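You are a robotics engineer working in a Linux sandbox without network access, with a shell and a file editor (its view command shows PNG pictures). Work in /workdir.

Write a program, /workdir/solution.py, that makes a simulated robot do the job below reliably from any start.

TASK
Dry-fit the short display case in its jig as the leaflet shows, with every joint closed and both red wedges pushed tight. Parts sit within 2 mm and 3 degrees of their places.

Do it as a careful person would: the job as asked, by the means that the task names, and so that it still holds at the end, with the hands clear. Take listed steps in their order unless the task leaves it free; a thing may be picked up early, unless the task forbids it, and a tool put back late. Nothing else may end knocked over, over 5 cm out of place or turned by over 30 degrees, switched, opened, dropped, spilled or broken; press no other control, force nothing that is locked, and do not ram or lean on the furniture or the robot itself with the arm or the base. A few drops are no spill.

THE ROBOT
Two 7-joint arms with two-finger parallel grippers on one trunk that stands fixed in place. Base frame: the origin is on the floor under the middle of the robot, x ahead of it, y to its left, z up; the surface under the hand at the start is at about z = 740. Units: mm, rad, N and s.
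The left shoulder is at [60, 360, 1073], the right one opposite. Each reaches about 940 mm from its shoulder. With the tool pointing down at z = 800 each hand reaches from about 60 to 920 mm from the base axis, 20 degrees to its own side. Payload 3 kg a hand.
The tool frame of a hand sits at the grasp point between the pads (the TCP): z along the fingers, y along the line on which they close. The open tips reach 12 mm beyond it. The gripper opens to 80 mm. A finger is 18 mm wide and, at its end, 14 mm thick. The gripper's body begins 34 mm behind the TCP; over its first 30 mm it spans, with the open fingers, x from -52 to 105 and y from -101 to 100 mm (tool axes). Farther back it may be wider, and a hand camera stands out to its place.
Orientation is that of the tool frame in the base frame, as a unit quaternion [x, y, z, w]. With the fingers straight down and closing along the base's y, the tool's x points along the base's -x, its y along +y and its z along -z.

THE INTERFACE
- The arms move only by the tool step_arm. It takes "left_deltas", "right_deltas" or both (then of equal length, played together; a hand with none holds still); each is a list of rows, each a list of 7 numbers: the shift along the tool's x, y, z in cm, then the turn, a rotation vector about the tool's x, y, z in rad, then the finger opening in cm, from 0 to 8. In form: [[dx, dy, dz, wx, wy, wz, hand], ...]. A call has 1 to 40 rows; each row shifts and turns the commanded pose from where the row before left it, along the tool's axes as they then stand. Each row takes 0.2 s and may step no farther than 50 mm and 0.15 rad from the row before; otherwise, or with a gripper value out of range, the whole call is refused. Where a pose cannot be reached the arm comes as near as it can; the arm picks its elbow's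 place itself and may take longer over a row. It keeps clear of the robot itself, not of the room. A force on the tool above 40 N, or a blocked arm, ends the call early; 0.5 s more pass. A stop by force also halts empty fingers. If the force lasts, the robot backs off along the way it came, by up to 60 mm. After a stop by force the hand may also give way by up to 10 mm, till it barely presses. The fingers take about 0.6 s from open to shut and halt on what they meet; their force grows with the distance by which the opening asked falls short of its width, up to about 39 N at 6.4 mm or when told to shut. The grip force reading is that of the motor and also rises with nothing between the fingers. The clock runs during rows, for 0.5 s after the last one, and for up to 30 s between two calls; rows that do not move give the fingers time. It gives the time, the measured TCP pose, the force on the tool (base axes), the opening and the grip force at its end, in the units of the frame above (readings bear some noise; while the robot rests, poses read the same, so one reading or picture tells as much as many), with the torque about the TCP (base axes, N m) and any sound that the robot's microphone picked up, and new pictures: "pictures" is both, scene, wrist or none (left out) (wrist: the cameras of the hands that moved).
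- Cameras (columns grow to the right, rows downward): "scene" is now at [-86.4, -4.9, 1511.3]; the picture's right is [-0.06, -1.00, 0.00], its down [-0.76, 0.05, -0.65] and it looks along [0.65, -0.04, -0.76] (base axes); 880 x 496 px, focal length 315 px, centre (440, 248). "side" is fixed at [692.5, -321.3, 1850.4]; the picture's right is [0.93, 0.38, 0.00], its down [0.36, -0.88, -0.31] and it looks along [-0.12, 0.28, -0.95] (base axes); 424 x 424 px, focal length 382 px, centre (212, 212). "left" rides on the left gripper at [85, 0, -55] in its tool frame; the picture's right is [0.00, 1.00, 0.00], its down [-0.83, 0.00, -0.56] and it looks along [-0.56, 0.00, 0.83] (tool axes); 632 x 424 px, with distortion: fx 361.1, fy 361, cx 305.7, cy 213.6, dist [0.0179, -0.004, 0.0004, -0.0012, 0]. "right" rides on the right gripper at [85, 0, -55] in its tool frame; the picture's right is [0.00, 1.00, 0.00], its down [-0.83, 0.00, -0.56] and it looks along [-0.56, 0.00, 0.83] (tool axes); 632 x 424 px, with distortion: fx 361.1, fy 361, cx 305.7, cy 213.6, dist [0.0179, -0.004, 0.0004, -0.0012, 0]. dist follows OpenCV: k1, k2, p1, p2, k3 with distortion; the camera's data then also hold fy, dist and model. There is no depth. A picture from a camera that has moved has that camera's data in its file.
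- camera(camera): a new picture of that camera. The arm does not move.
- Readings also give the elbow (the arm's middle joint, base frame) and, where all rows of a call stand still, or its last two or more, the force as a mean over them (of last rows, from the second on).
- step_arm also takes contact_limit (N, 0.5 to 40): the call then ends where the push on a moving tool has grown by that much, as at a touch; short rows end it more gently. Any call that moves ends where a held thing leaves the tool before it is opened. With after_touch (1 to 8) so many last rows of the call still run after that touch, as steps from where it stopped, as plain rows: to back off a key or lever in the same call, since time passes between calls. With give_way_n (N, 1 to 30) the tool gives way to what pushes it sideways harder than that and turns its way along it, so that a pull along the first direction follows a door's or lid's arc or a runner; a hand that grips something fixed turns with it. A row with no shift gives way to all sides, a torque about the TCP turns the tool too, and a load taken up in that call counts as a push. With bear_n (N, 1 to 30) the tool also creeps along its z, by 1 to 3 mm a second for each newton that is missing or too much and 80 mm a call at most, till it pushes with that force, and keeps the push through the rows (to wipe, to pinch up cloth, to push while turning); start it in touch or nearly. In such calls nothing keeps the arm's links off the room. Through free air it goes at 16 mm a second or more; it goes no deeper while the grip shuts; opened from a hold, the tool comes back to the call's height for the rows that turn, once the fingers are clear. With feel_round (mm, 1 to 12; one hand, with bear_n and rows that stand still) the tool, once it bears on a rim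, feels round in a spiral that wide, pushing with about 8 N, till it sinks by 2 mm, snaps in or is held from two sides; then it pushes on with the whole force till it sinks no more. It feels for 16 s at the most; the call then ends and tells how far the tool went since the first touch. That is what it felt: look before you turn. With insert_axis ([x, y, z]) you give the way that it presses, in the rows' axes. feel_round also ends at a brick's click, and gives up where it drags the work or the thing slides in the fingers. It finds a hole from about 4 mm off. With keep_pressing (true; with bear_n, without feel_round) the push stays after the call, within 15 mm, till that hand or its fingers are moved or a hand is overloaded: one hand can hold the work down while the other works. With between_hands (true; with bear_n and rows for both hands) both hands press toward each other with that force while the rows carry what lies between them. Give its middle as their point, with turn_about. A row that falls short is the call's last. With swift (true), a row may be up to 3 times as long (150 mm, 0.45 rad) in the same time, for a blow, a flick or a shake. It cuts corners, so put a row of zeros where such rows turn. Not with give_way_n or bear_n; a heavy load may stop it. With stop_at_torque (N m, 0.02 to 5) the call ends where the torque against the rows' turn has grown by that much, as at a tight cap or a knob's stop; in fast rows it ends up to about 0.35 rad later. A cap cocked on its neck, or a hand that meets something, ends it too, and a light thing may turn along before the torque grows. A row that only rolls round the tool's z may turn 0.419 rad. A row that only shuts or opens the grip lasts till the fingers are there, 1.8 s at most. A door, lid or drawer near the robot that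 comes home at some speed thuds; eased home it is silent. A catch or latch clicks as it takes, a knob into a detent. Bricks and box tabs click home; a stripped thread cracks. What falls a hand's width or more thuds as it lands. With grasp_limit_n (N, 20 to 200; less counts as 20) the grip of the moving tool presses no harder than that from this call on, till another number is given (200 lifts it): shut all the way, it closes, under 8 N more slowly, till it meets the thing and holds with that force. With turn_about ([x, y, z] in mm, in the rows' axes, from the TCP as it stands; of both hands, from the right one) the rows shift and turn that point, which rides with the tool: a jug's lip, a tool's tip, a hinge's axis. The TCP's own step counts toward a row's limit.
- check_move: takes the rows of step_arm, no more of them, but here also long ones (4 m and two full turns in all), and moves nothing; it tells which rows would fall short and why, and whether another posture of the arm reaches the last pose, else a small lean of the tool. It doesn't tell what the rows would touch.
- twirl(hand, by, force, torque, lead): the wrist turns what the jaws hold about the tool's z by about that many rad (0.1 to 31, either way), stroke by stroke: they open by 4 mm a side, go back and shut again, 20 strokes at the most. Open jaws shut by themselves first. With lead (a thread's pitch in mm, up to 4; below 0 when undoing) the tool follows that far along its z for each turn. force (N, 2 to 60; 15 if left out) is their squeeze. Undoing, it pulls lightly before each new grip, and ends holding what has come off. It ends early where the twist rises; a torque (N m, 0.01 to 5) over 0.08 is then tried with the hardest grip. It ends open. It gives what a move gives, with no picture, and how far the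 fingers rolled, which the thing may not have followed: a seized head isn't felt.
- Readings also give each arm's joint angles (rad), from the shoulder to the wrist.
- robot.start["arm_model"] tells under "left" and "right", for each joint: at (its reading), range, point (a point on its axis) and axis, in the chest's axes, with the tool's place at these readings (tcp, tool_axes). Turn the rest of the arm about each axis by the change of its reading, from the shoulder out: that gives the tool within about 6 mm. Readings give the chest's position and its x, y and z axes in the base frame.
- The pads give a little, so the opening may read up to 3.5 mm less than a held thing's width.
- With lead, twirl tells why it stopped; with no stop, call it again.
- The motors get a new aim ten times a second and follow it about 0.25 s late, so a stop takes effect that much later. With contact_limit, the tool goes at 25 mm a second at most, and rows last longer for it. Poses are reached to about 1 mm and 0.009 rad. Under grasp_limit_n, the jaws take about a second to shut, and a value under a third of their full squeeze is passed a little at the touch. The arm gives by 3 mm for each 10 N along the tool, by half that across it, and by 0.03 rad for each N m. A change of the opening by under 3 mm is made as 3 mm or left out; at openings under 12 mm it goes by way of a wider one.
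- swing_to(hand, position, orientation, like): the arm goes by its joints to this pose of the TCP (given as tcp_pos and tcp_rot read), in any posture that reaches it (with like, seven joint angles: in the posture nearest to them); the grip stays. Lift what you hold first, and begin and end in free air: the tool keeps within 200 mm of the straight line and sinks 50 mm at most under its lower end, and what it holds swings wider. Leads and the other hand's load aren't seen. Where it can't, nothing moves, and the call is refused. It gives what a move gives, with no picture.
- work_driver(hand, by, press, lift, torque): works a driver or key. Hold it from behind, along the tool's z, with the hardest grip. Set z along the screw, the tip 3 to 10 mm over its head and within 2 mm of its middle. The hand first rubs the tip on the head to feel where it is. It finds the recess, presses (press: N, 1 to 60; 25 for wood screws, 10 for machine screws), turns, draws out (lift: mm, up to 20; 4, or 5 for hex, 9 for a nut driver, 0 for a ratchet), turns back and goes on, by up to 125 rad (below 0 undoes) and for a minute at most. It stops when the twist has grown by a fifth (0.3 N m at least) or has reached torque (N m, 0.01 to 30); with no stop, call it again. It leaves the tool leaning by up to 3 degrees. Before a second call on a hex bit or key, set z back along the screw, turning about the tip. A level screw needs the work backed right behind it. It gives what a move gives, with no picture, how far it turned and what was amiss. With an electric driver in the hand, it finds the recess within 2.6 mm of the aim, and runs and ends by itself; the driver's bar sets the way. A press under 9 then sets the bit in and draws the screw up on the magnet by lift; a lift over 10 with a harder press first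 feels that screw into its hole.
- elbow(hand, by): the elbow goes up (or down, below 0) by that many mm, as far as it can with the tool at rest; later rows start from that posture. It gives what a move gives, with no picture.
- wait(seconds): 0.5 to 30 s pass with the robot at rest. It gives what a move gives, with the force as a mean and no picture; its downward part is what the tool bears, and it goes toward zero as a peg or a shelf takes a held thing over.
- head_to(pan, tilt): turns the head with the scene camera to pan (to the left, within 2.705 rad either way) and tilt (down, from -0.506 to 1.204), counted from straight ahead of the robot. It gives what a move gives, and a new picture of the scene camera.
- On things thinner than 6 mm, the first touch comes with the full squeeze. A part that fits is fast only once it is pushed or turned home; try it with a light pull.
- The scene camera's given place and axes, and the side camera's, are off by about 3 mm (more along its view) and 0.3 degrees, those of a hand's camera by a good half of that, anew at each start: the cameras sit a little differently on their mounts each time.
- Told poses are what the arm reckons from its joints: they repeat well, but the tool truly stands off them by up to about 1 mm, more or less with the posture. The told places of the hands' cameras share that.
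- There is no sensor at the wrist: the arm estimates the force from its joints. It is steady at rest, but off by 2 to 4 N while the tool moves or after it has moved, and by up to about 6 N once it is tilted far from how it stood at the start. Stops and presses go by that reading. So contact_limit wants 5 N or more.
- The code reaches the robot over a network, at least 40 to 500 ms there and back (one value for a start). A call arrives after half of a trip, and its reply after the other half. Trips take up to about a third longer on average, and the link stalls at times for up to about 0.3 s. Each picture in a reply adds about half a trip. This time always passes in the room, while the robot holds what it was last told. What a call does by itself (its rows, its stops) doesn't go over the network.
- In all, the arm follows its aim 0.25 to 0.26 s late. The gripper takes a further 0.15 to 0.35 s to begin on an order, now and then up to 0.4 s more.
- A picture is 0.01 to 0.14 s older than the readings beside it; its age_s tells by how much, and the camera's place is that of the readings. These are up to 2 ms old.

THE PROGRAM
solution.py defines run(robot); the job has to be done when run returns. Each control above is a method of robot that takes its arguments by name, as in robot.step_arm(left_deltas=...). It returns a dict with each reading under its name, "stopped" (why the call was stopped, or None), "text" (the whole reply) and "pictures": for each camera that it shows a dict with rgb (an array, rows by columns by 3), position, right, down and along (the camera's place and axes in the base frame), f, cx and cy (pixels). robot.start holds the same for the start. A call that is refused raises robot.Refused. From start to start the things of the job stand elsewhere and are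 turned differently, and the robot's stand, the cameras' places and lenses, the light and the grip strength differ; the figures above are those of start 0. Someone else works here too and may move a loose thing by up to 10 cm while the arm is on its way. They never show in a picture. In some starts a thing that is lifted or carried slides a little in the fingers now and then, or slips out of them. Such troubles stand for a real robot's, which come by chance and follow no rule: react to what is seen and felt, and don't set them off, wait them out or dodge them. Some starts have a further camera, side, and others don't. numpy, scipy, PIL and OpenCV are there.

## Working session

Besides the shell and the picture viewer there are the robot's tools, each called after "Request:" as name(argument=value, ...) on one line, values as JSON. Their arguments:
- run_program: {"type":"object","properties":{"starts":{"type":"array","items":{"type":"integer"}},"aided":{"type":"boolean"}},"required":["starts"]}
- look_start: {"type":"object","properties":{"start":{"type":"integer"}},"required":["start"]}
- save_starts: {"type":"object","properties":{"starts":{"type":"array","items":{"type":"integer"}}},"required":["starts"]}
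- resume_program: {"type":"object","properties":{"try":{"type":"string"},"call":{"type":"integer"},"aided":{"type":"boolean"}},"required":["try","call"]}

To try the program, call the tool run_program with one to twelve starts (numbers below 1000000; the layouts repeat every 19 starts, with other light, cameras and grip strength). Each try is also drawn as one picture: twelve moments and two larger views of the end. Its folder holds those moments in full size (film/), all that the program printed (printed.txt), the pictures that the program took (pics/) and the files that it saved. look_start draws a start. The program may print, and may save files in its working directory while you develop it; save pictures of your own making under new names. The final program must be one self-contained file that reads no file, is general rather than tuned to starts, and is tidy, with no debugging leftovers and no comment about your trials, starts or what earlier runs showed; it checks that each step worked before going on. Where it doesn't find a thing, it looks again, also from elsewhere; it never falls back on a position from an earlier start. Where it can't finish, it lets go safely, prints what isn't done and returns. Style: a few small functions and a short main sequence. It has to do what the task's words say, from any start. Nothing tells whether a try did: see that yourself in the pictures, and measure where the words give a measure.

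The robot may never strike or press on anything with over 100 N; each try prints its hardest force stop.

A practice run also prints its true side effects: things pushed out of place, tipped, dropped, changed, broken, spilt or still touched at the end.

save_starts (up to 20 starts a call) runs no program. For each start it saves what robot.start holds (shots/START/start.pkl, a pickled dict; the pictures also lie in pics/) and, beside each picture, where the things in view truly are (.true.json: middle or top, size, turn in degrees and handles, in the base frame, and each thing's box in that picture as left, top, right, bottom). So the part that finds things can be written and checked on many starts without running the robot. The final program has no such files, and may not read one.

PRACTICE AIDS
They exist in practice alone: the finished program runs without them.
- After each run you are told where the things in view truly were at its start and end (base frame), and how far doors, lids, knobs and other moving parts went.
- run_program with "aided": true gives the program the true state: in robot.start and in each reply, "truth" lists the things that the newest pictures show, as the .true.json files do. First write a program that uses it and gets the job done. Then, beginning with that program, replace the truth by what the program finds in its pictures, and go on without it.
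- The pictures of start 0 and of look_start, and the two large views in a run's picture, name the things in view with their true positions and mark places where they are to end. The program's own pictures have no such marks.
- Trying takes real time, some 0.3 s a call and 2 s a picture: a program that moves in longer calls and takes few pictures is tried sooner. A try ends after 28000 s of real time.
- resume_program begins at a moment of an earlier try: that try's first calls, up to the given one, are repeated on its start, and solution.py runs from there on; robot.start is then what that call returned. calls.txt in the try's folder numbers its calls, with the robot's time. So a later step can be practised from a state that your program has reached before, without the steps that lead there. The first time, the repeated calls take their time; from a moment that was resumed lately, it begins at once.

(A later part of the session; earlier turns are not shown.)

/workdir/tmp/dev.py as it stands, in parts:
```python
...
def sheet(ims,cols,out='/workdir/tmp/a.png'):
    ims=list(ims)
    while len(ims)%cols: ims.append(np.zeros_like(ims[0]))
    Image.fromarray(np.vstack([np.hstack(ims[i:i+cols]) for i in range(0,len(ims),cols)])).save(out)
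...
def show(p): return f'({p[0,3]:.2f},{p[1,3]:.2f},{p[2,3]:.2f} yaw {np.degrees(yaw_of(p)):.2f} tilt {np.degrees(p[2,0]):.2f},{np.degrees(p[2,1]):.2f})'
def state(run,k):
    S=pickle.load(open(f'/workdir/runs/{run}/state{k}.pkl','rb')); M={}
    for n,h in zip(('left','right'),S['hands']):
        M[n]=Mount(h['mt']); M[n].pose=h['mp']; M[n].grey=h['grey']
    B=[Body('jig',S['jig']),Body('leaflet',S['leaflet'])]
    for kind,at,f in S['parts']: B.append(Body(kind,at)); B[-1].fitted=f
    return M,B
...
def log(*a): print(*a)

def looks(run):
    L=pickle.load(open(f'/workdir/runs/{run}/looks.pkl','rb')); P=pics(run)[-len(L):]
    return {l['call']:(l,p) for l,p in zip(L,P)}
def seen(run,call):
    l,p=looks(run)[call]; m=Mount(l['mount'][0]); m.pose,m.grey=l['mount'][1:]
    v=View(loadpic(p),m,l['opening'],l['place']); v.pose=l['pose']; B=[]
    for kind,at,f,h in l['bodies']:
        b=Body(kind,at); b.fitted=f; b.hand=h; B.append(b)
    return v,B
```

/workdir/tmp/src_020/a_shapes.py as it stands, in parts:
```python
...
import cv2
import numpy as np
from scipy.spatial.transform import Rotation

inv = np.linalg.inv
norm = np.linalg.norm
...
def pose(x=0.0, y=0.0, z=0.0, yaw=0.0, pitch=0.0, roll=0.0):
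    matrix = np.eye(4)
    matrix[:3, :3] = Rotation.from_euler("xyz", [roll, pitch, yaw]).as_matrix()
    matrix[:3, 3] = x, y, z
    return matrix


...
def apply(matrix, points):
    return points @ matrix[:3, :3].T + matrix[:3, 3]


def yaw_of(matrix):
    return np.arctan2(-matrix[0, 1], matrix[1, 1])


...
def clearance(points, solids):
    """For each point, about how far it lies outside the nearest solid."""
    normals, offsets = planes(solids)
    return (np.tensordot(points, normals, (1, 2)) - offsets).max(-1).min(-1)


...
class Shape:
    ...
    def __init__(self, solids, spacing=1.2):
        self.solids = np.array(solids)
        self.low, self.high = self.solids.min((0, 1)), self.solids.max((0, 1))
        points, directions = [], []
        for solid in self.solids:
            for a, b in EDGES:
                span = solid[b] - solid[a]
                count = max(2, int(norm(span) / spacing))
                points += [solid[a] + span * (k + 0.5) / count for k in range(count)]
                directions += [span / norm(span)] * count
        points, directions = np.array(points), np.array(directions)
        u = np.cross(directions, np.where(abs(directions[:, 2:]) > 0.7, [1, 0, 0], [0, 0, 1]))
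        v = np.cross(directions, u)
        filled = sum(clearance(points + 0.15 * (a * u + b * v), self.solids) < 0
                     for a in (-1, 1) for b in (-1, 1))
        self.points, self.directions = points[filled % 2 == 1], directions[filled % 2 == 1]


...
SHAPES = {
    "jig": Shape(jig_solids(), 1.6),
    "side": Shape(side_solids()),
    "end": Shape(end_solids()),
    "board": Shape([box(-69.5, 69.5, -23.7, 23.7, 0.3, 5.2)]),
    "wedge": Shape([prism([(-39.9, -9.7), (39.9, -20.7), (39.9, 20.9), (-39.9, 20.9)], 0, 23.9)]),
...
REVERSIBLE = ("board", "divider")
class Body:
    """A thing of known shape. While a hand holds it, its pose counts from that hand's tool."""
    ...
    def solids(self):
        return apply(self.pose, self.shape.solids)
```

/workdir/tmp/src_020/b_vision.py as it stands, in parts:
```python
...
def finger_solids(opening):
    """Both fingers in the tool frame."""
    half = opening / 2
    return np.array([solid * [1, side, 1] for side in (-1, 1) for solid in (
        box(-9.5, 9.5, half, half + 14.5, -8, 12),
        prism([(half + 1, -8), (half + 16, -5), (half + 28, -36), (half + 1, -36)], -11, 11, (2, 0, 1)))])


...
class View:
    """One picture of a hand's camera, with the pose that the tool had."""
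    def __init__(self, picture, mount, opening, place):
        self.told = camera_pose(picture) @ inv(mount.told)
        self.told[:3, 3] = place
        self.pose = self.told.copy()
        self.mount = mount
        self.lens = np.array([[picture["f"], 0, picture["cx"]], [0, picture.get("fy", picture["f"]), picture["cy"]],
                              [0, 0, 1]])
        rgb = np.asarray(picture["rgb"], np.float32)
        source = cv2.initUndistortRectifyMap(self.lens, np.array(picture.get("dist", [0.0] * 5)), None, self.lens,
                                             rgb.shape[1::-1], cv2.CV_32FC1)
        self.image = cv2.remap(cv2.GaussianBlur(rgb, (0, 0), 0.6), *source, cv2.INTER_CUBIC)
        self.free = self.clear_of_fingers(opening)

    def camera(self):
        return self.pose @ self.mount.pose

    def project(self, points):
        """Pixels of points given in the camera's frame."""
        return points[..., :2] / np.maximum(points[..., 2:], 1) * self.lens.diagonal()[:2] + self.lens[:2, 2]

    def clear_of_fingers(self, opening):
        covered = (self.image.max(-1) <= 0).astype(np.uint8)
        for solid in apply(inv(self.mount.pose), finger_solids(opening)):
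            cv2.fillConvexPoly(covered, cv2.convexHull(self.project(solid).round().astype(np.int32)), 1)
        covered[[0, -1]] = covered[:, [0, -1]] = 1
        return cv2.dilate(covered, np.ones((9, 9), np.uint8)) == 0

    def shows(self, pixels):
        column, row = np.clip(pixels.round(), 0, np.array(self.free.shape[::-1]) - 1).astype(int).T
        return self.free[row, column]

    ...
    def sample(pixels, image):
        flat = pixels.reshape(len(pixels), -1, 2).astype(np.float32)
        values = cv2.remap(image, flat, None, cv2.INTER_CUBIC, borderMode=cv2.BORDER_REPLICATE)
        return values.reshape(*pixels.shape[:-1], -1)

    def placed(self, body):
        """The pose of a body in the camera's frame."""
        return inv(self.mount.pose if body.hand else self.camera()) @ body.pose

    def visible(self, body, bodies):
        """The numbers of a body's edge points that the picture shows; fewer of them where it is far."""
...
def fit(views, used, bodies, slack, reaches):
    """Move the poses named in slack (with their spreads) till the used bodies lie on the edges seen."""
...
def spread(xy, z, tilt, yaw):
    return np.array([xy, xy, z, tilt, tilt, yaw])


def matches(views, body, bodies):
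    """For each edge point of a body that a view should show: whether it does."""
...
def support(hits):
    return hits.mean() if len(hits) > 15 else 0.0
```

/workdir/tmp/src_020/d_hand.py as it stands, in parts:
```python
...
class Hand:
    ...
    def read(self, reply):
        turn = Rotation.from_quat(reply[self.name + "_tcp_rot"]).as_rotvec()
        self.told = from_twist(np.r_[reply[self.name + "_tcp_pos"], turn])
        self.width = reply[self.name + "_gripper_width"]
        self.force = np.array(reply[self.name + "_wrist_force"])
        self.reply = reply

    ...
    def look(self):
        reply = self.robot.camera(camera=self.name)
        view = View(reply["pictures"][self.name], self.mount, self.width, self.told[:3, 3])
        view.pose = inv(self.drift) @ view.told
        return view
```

View /workdir/tmp/a.png

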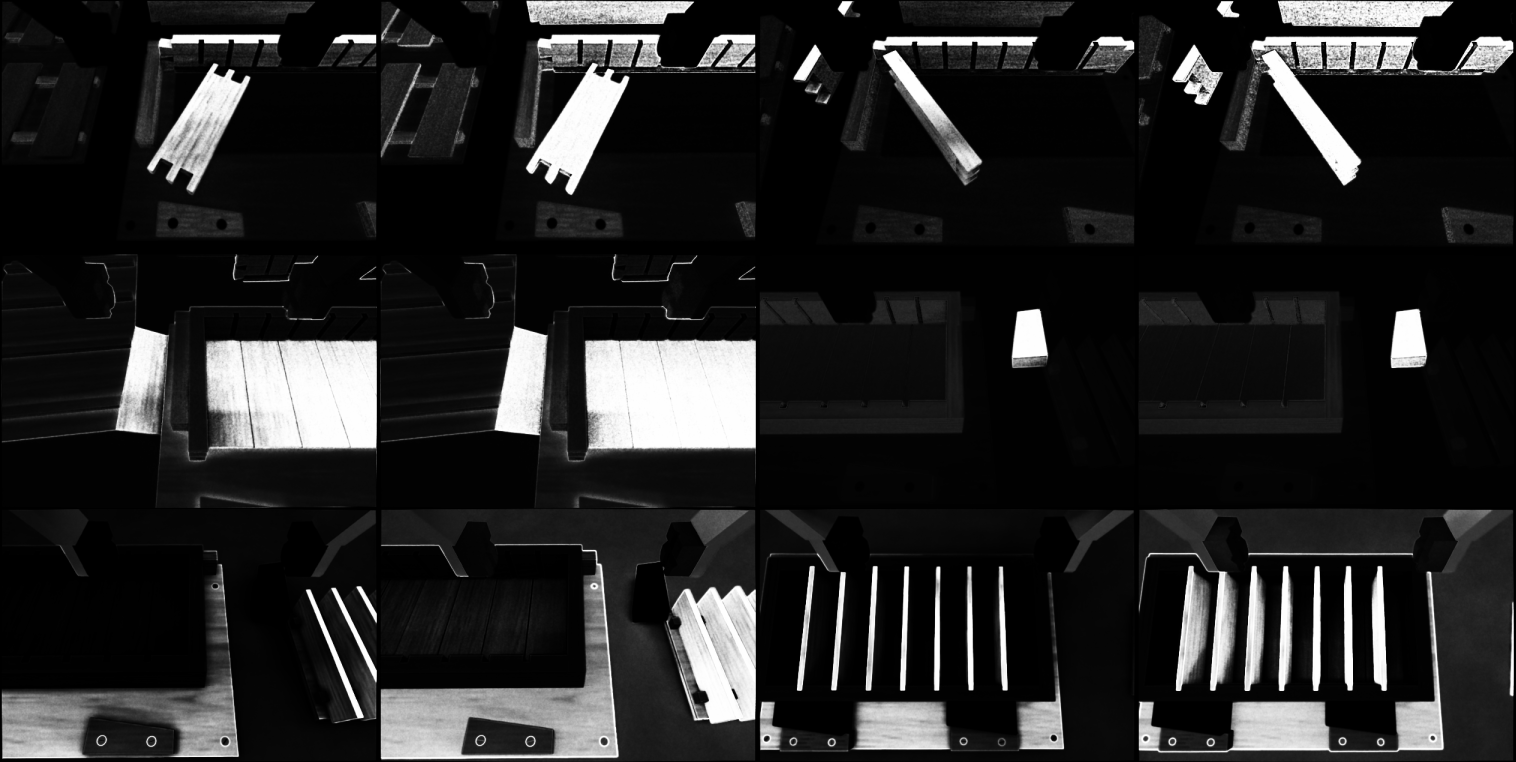

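```bash
cd /workdir; rm tmp/c_try.py; cat > src/c_find.py <<'E'

# ---------------------------------------------------------------- finding things

TABLE = 740.0
NEAR_RIGHT, FAR_LEFT = np.array([280, -650]), np.array([1080, 850])
CELL = 2.0
LEVEL, ASKEW = spread(6, 0.7, 0.004, 0.1), spread(6, 6, 0.15, 0.1)

# A tint is red over green, green over blue and brightness, against the table's grey, with their leeways.
CHERRY = (0.47, 0.38, 0.13), (0.13, 0.15, 0.45)
WALNUT = (0.30, 0.19, -0.37), (0.13, 0.14, 0.45)
MAPLE = (0.09, 0.17, 0.65), (0.11, 0.11, 0.3)
RED = (0.96, 0.29, -0.26), (0.3, 0.25, 0.6)
GREY = (0.05, 0.10, 0.25), (0.12, 0.14, 0.6)
WHITE = (0.02, 0.03, 0.65), (0.12, 0.14, 0.42)

# The top face looked for: its tint and size, its height over the thing's foot, and that foot's over the table.
Look = namedtuple("Look", "count tint size top foot")
LOOKS = {
    "jig": Look(1, GREY, (116, 282), 6, 12),
    "side": Look(2, CHERRY, (320, 16), 52, 0),
    "end": Look(2, CHERRY, (160, 16), 52, 0),
    "board": Look(6, WALNUT, (139, 47), 5.2, 16),
    "wedge": Look(2, RED, (80, 40), 24, 0),
    "divider": Look(7, MAPLE, (139, 6), 39.8, 9),
}


def tinted(view, tint, shade=0.0):
    """For each pixel, from 0 to 1: how well it has this tint, in full light or in so much shade."""
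    red, green, blue = cv2.split(np.log(view.image.clip(2) / view.mount.grey))
    wanted, leeway = np.float32(tint)
    error = cv2.merge([red - green, green - blue, (red + green + blue) / 3]) - wanted
    error[..., 2] -= error[..., 2].clip(-shade, 0)
    return 1 / (1 + ((error / leeway) ** 2).sum(-1) ** 2)


def level_map(views, layers, corner, span, cell, nearness):
    """The mean of what a layer of each view shows of a level plane, with rows along x and columns along y."""
    shape = tuple(int(length / cell) for length in span)
    total, count = np.zeros((2, *shape), np.float32)
    for view, layer in zip(views, layers):
        warp = view.lens @ (inv(view.camera()) @ pose(*corner))[:3, [1, 0, 3]] * [cell, cell, 1]
        like, shown = (cv2.warpPerspective(np.float32(image), warp, shape[::-1], flags=cv2.WARP_INVERSE_MAP | 1)
                       for image in (layer, view.free))
        depth = np.add.outer(warp[2, 1] * np.arange(shape[0]), warp[2, 0] * np.arange(shape[1])) + warp[2, 2]
        weight = shown * (depth > 50) * (300 / depth.clip(50)) ** nearness
        total += weight * like
        count += weight
    return total / np.maximum(count, 2 / 6 ** nearness * 6)


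def template(size, yaw):
    """Weights that sum to one over a turned rectangle and to minus one over a rim round it."""
    half = np.ceil((norm(size) / 2 + 14) / CELL)
    x, y = np.mgrid[-half:half + 1, -half:half + 1] * CELL
    gap = np.maximum(abs(x * np.cos(yaw) + y * np.sin(yaw)) - size[0] / 2,
                     abs(y * np.cos(yaw) - x * np.sin(yaw)) - size[1] / 2)
    top, rim = gap < 0, (gap > 2) & (gap < 12)
    return np.float32(top / top.sum() - rim / rim.sum())


def candidates(views, look):
    """Poses at which such a thing seems to stand in its usual way, the likeliest first."""
    corner = np.r_[NEAR_RIGHT, TABLE + look.foot + look.top]
    like = level_map(views, [tinted(view, look.tint) for view in views], corner, FAR_LEFT - NEAR_RIGHT, CELL, 3)
    yaws = np.radians(np.arange(-90, 90, 3))
    scores = np.array([cv2.filter2D(like, -1, template(look.size, yaw), borderType=cv2.BORDER_CONSTANT)
                       for yaw in yaws])
    best = scores.max(0)
    peaks = np.argwhere((best >= cv2.dilate(best, np.ones((15, 15)))) & (best > 0.2))
    for row, column in sorted(peaks, key=lambda peak: -best[tuple(peak)])[:look.count + 12]:
        yield pose(*corner + [CELL * row, CELL * column, -look.top], yaws[scores[:, row, column].argmax()])


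def clearest(views, body, count):
    """The views that show the most of a body, in the most detail."""
    def worth(view):
        local = apply(view.placed(body), body.shape.points)
        return (view.shows(view.project(local)) / local[:, 2].clip(50) ** 2).sum()

    return sorted(views, key=worth, reverse=True)[:count]


def refit(views, body, others, slack=LEVEL):
    """Fit a body to the views, from where it is thought to be; gives its matches."""
    loose = [copy(view) for view in views]
    slack = {body: slack, **{view: spread(0.3, 0.3, 0.0005, 0.0005) for view in loose}}
    fit(loose, [body], others + [body], slack, (7, 5, 4, 3, 2, 2))
    return matches(loose, body, others + [body])


def best_fit(views, kind, poses, others, slack):
    """The thing that suits the views best, when fitted from each of these poses; gives it after its support."""
    bodies = [Body(kind, at) for at in poses]
    hits, body = max(((refit(views, body, others, slack), body) for body in bodies),
                     key=lambda entry: (entry[0] - 0.5).sum())
    body.score = support(hits)
    return support(hits), body


def overlap(body, other):
    """Whether a body's middle line runs through another body."""
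    core = body.shape.middle + np.outer([-0.3, 0, 0.3], (body.shape.high - body.shape.low) * [1, 0, 0])
    return clearance(apply(body.pose, core), other.solids()).min() < 1


def find(views, kind, known):
    """The things of a kind that stand in their usual way, apart from the known bodies."""
    found, turns = [], (0,) if kind in REVERSIBLE else (0, np.pi)
    for at in candidates(views, LOOKS[kind]):
        near = clearest(views, Body(kind, at), 4)
        for shifts in ([(0, 0)], product((-5, 0, 5), repeat=2)):
            if len(found) < LOOKS[kind].count and not any(overlap(Body(kind, at), other) for other in known + found):
                poses = [at @ pose(x, y, 0, turn) for (x, y), turn in product(shifts, turns)]
                score, body = best_fit(near, kind, poses, known + found, LEVEL)
                if score > (0.85 if len(poses) <= 2 else 0.72) and not any(overlap(body, other) for other in found):
                    found.append(body)
                elif score < 0.3:
                    break
    return found


def evidence(view, kind, known):
    """For each pixel: how much it speaks for one more part of this kind, or below zero against it."""
    def uncovered(kinds):
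        return ~view.covered([solid for body in known if body.kind in kinds
                              for solid in apply(view.placed(body), body.shape.solids)], 3)

    tint = LOOKS[kind].tint
    like = tinted(view, tint, 0.6)
    return (like * uncovered([other for other, look in LOOKS.items() if look.tint is tint])
            - (1 - like) * uncovered(("side", "end", "divider", "leaflet")))


def hunt(views, kind, known, corner, span, cell):
    """The poses in which a part, however it lies, best fills the evidence over an area: a random search."""
    layers = [evidence(view, kind, known) for view in views]
    volume = np.stack([level_map(views, layers, np.r_[corner, height], span, cell, 1)
                       for height in np.arange(TABLE, TABLE + 125, cell)], -1)
    shape, random, count = SHAPES[kind], np.random.default_rng(), 4000
    points = shape.points[::len(shape.points) // 70] - shape.middle
    points = (points - np.sign(points)) / cell
    odds = volume.clip(1e-3).ravel().astype(float) ** 3
    places = np.column_stack(np.unravel_index(random.choice(len(odds), count, p=odds / odds.sum()), volume.shape)) * 1.0
    turns = Rotation.from_euler("xyz", random.uniform(-1, 1, (count, 3)) * [np.pi, 0.5, np.pi]).as_matrix()
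    radii = (shape.high - shape.low)[[[1, 2], [0, 2], [0, 1]]].max(1) / 2
    for stride in (10, 6, 3, 1.5):
        field, scores = ndimage.gaussian_filter(volume, stride / cell / 3), np.full(count, -np.inf)
        for _ in range(16):
            steps = random.normal(size=(count, 6)) * random.uniform(0, stride, (count, 1))
            moved, turned = places + steps[:, :3] / cell, turns @ Rotation.from_rotvec(steps[:, 3:] / radii).as_matrix()
            cells = (turned @ points.T + moved[..., None]).transpose(1, 0, 2)
            trial = ndimage.map_coordinates(field, cells, order=1, cval=-1).mean(1)
            better = trial > scores
            places[better], turns[better], scores[better] = moved[better], turned[better], trial[better]
        best = np.argsort(-scores)[:count // 2]
        places, turns, count = places[best], turns[best], len(best)
    poses = []
    for place, turn in zip(places, turns):
        at = pose(*np.r_[corner, TABLE] + place * cell)
        at[:3, :3] = turn
        if len(poses) < 5 and all(norm((at - other)[:3, 3]) + 25 * norm(abs(at[:3, :3].T @ other[:3, :3]) - np.eye(3)) > 6
                                  for other in poses):
            poses.append(at)
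    return poses


def find_fallen(views, kind, known, place):
    """A part near a place, in whatever pose; None if the views do not bear one out."""
    middle = pose(*-SHAPES[kind].middle)
    flips = [np.eye(4)] + [pose(yaw=np.pi), pose(pitch=np.pi), pose(roll=np.pi)] * (kind not in REVERSIBLE)
    poses = [at @ flip @ middle for at in hunt(views, kind, known, place - 220, (440, 440), CELL) for flip in flips]
    near = clearest(views, Body(kind, poses[0]), 6)
    _, body = best_fit(near, kind, poses, known, ASKEW)
    score, body = best_fit(near, kind, [body.pose @ pose(x) for x in (0, -5, 5)], known, ASKEW)
    return body if score > 0.6 and not any(overlap(body, other) for other in known) else None


E
sed -n '/^def calibrate/,$p' tmp/src_020/c_find.py >> src/c_find.py
python - <<'E'
import re
def sub(p,a,b):
    s=open(p).read(); assert s.count(a)==1,(p,a,s.count(a)); open(p,'w').write(s.replace(a,b))
sub('/workdir/src/a_shapes.py',"import numpy as np\n","import numpy as np\nfrom scipy import ndimage\n")
sub('/workdir/src/a_shapes.py',"        points, directions = [], []\n","        self.middle = (self.low + self.high) / 2\n        points, directions = [], []\n")
s=open('/workdir/src/b_vision.py').read()
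a=s.index("    def clear_of_fingers"); b=s.index("    def shows(")
s=s[:a]+'''    def covered(self, solids, rim):
        """The pixels that solids, given in the camera's frame, cover together with a rim."""
        mask = np.zeros(self.image.shape[:2], np.uint8)
        for solid in solids:
            if solid[:, 2].min() > 20:
                cv2.fillConvexPoly(mask, cv2.convexHull(self.project(solid).round().astype(np.int32)), 1)
        return cv2.dilate(mask, np.ones((2 * rim + 1,) * 2, np.uint8)) > 0

'''+s[b:]
s=s.replace("        self.free = self.clear_of_fingers(opening)\n","""        self.free = (ndimage.binary_erosion(self.image.max(-1) > 0, iterations=5)
                     & ~self.covered(apply(inv(mount.pose), finger_solids(opening)), 4))
""")
open('/workdir/src/b_vision.py','w').write(s)
E
cat > tmp/t14.py <<'E'
exec(open('/workdir/tmp/dev.py').read())
import re
ims=[]
for run in sorted(glob.glob('runs/020_*')):
    run=run[5:]
    ev=re.findall(r"^c(\d+) TROUBLE a part slipped.*?\[\('(\w+)', '\(([-\d.]+),([-\d.]+)",open(f'runs/{run}/log.txt').read(),re.M)
    if not ev: continue
    L=looks(run)
    for c,kind,x,y in ev:
        c=int(c); k=[x for x in L if x>c][:15]
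        V=[seen(run,q)[0] for q in k]
        before=[x for x in L if x<c][-1]
        l=L[before][0]; B=seen(run,k[0])[1]
        # the lost part: the one whose pose is in the tool frame
        known=[b for b in B if b.pose[2,3]>700]
        t=time.time(); P=hunt(V,kind,known,NEAR_RIGHT,FAR_LEFT-NEAR_RIGHT,5); t1=time.time()-t
        t=time.time(); b=find_fallen(V,kind,known,np.array([float(x),float(y)]))
        print(run,c,kind,len(B)-len(known),x,y,'coarse',P[0][:3,3],round(t1),'fine',b and (show(b.pose),round(b.score,2)),round(time.time()-t),flush=True)
        if b:
            v=V[0]; seen_=v.visible(b,known+[b]); im=cv2.resize(((v.image.clip(0,255)/255)**.75*255).astype('uint8'),None,fx=1,fy=1)
            for p in v.project(apply(v.placed(b),b.shape.points[seen_])): cv2.circle(im,tuple(int(q) for q in p.round()),0,(0,255,255),-1)
            ims.append(im[::-1,::-1][40:380,60:560])
sheet(ims,3)
E
OMP_NUM_THREADS=1 python tmp/t14.py
```

```text
020_start0 207 board 1 696.35 453.03 coarse [720.46 475.95 756.29] 3 fine ('(718.68,475.10,755.63 yaw -9.97 tilt -0.15,-0.44)', np.float64(0.94)) 6
020_start1 46 side 1 610.00 57.43 coarse [579.85  54.27 776.68] 3 fine None 12
020_start17 82 end 1 614.90 69.06 coarse [621.15  97.98 788.3 ] 3 fine ('(619.65,96.92,809.61 yaw 34.67 tilt -0.12,0.17)', np.float64(0.88)) 11
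020_start6 163 board 1 687.86 407.69 coarse [712.22 467.1  765.96] 3 fine None 7
020_start6 278 board 1 545.49 263.77 coarse [829.26 -14.02 802.65] 3 fine None 7
020_start7 163 board 1 645.28 527.76 coarse [678.93 531.89 761.92] 2 fine ('(678.96,529.68,755.98 yaw -174.14 tilt 0.10,1.23)', np.float64(0.96)) 6
020_start7 224 board 1 503.50 583.96 coarse [503.34 584.94 758.77] 2 fine ('(502.97,584.20,755.62 yaw 7.00 tilt -0.02,-0.83)', np.float64(0.94)) 5
020_start8 64 end 1 463.30 222.95 coarse [489.07 207.58 772.67] 2 fine None 9
020_start9 46 side 1 789.10 -4.61 coarse [793.87   2.3  769.98] 3 fine None 13
020_start9 229 board 1 565.85 383.93 coarse [558.32 430.88 761.96] 2 fine None 8
020_start9 413 wedge 1 617.00 -142.09 coarse [ 680.67 -238.11  774.65] 3 fine None 8
```

View /workdir/tmp/a.png

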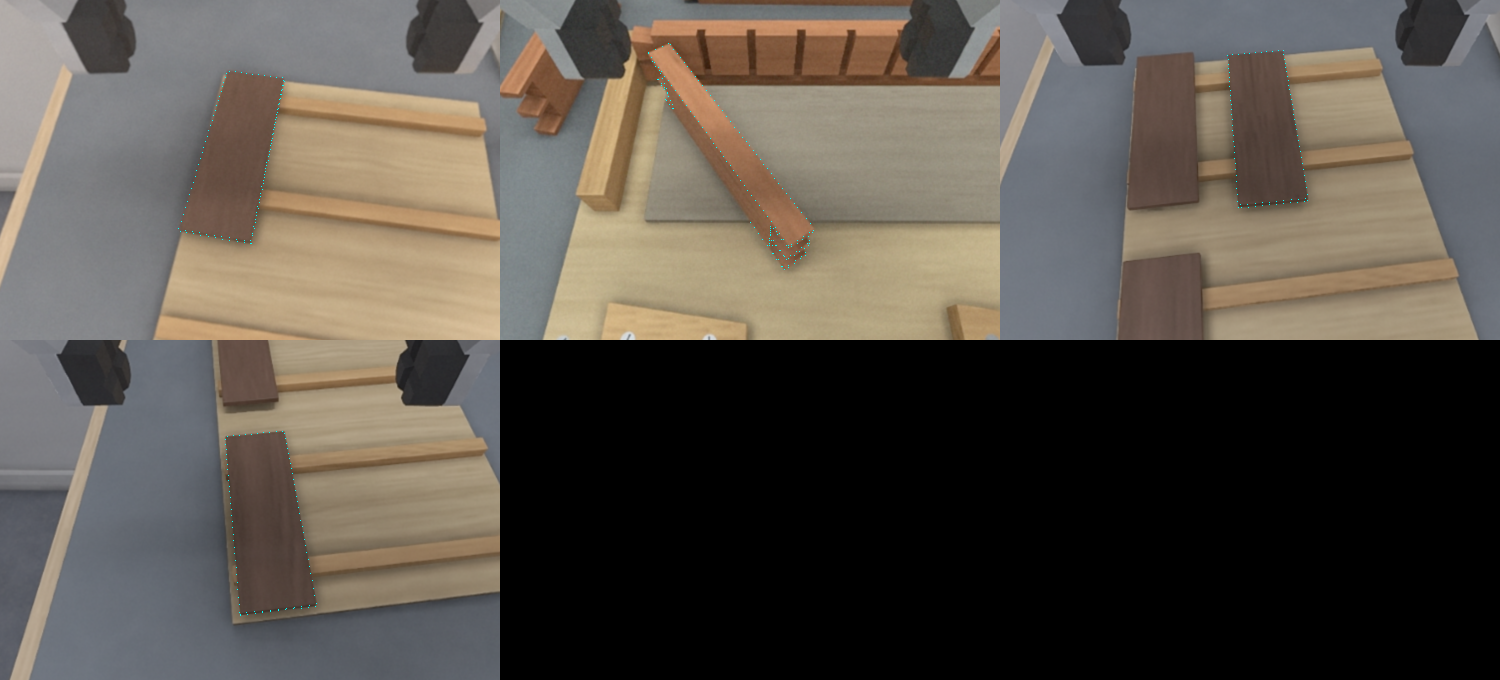

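```bash
cd /workdir; export OMP_NUM_THREADS=1; cat > tmp/t15.py <<'E'
exec(open('/workdir/tmp/dev.py').read())
run='020_start0'
M,B=state(run,1); L=looks(run)
bo=[b for b in B if b.kind=='board']; dv=[b for b in B if b.kind=='divider']
def frame(bs):
    y=np.arctan(np.tan(yaw_of(bs[0].pose))); return pose(*np.mean([b.pose[:2,3] for b in bs],0),740,y)
F,G=frame(bo),frame(dv)
print([np.round((inv(F)@b.pose)[:3,3],1) for b in bo]); print([np.round((inv(G)@b.pose)[:3,3],1) for b in dv])
def ortho(v,F,z,h=200,w=150,s=1.5):
    xs,ys=np.mgrid[h:-h:-1/s,w:-w:-1/s]; P=apply(inv(v.camera())@F,np.stack([xs,ys,0*xs+z],-1))
    im=View.sample(v.project(P),v.image); im=((im.clip(0,255)/255)**.75*255).astype('uint8').copy()
    for k in range(-200,201,50):
        cv2.line(im,(0,int((h-k)*s)),(im.shape[1],int((h-k)*s)),(0,0,255),1); cv2.line(im,(int((w-k)*s),0),(int((w-k)*s),im.shape[0]),(0,0,255),1)
    return im
V=[seen(run,c)[0] for c in L if 315<c<350]
bv=clearest(V,Body('jig',F),1)[0]; dvv=clearest(V,Body('jig',G),1)[0]
sheet([ortho(bv,F,6),ortho(bv,F,16),ortho(dvv,G,9)],3)
E
python tmp/t15.py; awk '/== 2 left_end/{p=1} /== 3 /{p=0} p' runs/020_start17/log.txt | cut -c1-150 | head -34
```

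```text
[array([ 87.5, -78. ,  15.7]), array([-87.6, -77.9,  15.6]), array([87.5, 77.9, 15.5]), array([87.5, -0.2, 15.6]), array([-87.5,  -0. ,  15.5]), array([-87.4,  78.2,  15.5])]
[array([ -0.1, -89.9,   9. ]), array([ -0. , -60.2,   8.9]), array([-0. , 30. ,  9.1]), array([-0.1, 90.1,  9.2]), array([-0. , 60.1,  9.2]), array([  0.3, -30. ,   8.9]), array([ 0. , -0. ,  9.1])]
c58 == 2 left_end
c60 sight end right 12 (x0 z43 p0 t0 w0 yaw -179) (616.93,-228.44,739.94 yaw -178.74 tilt -0.07,-0.01) 0.93 moved [-0.23 0.11 -0.02 -0.00 0.10 0.03]
c63   gripped 15.6 [0.7 1.  2.6] [-0.27 -0.05 -0.76 -0.01 -0.19 0.00]
c66 anchor [-0.03 -0.55 0.11 0.01 0.01 0.00]
c66   gauge 0.96 [0.00 0.05 0.02 0.09 -0.00 -0.08] (0.41,-0.01,43.78 yaw -0.08 tilt 0.18,0.09)
c67   lead True [ 0.04  0.39 -0.13] 0.00 0.21 0.19] [-2.1  1.3 -0.6]
c68   lead True [0.61 0.09 2.37] 0.00 -0.14 0.19] [0.4 1.8 6.3]
c69     steer [-0.9  -1.21  0.9 ] [-0.1 -2.8  3.8]
c70     steer [-0.3  -1.41  1.  ] [-2.1 -1.2  2.6]
c71     steer [-0.4  -1.31  0.9 ] [-2.3 -1.8  3.5]
c72   lead True [-2.56 -1.38  1.09] -0.23 0.21 -0.38] [-8.  -4.7  3.8]
c73     steer [ 0.6  -0.61  0.7 ] [ 2.3 -3.6  3.9]
c74     steer [-1.1  -0.51  0.8 ] [-3.2 -1.2  1. ]
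c75     steer [ 0.1  -0.41  0.9 ] [-1.5 -2.3  2.8]
c76   lead True [-2.46 -0.6   0.69] -0.11 0.21 -0.15] [-7.3 -2.7  4.4]
c77     steer [ 1.   -1.81  0.6 ] [ 2.1 -6.4 -0.4]
c78     steer [-0.1  -1.51  0.8 ] [-3.1 -7.9  2.7]
c79     steer [-0.5  -1.61  0.8 ] [-4.5 -6.4  4. ]
c80   lead True [-2.56 -1.87  0.99] -0.34 0.21 -0.15] [-7.7 -9.4  4. ]
c81   lead True [-0.07 -1.3   0.2 ] -0.11 0.09 -0.15] [ 2.5 -2.   0. ]
c81 TROUBLE the end does not go into its joint [('end', '(614.50,162.12,752.15 yaw -0.15 tilt -0.07,-0.10)', 'stood', '(616.93,-228.44,739.94 yaw -178
c82   STOP stopped in row 9 (right hand): the held thing left the tool; the commanded pose is now the measured one [0.2 3.7 1.3] [615.1  69.6 860.7]
c82 TROUBLE a part slipped out of the right hand [('end', '(614.90,69.06,816.96 yaw 44.23 tilt 0.15,0.14)', 'stood', '(616.93,-228.44,739.94 yaw -178.
c115 found [('end', 0.87, '(619.70,97.08,757.53 yaw 34.67 tilt 0.12,0.11)')] 19
c117 sight end right 1 (x0 z43 p0 t0 w0 yaw 35) (619.28,97.33,757.79 yaw 34.63 tilt 0.15,0.09) 0.94 moved [-0.21 0.44 0.26 -0.02 -0.02 -0.04]
c120   gripped 15.6 [0.2 2.1 1.9] [-0.25 0.06 -0.11 0.05 -0.11 -0.07]
c123 anchor [0.03 -0.39 0.09 0.01 0.01 0.00]
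c123   gauge 0.97 [-0.02 0.17 -0.17 0.09 0.02 0.01] (0.33,0.10,42.93 yaw 0.01 tilt 0.13,0.09)
c124   lead True [ 0.17  0.26 -0.07] 0.11 0.15 -0.24] [0.8 1.7 2.2]
c125   lead True [0.84 0.37 2.32] -0.00 -0.07 -0.24] [1.8 0.9 3.4]
c126     steer [ 0.18 -1.03  0.9 ] [-1.2 -1.1  2.5]
c127     steer [-0.22 -0.93  0.8 ] [-2.3 -1.1  3.9]
c128     steer [-0.12 -0.83  0.69] [-1.5 -1.4  4. ]
c129   lead True [-1.55 -0.8   0.69] -0.23 0.04 -0.35] [-8.7 -4.   6. ]
```

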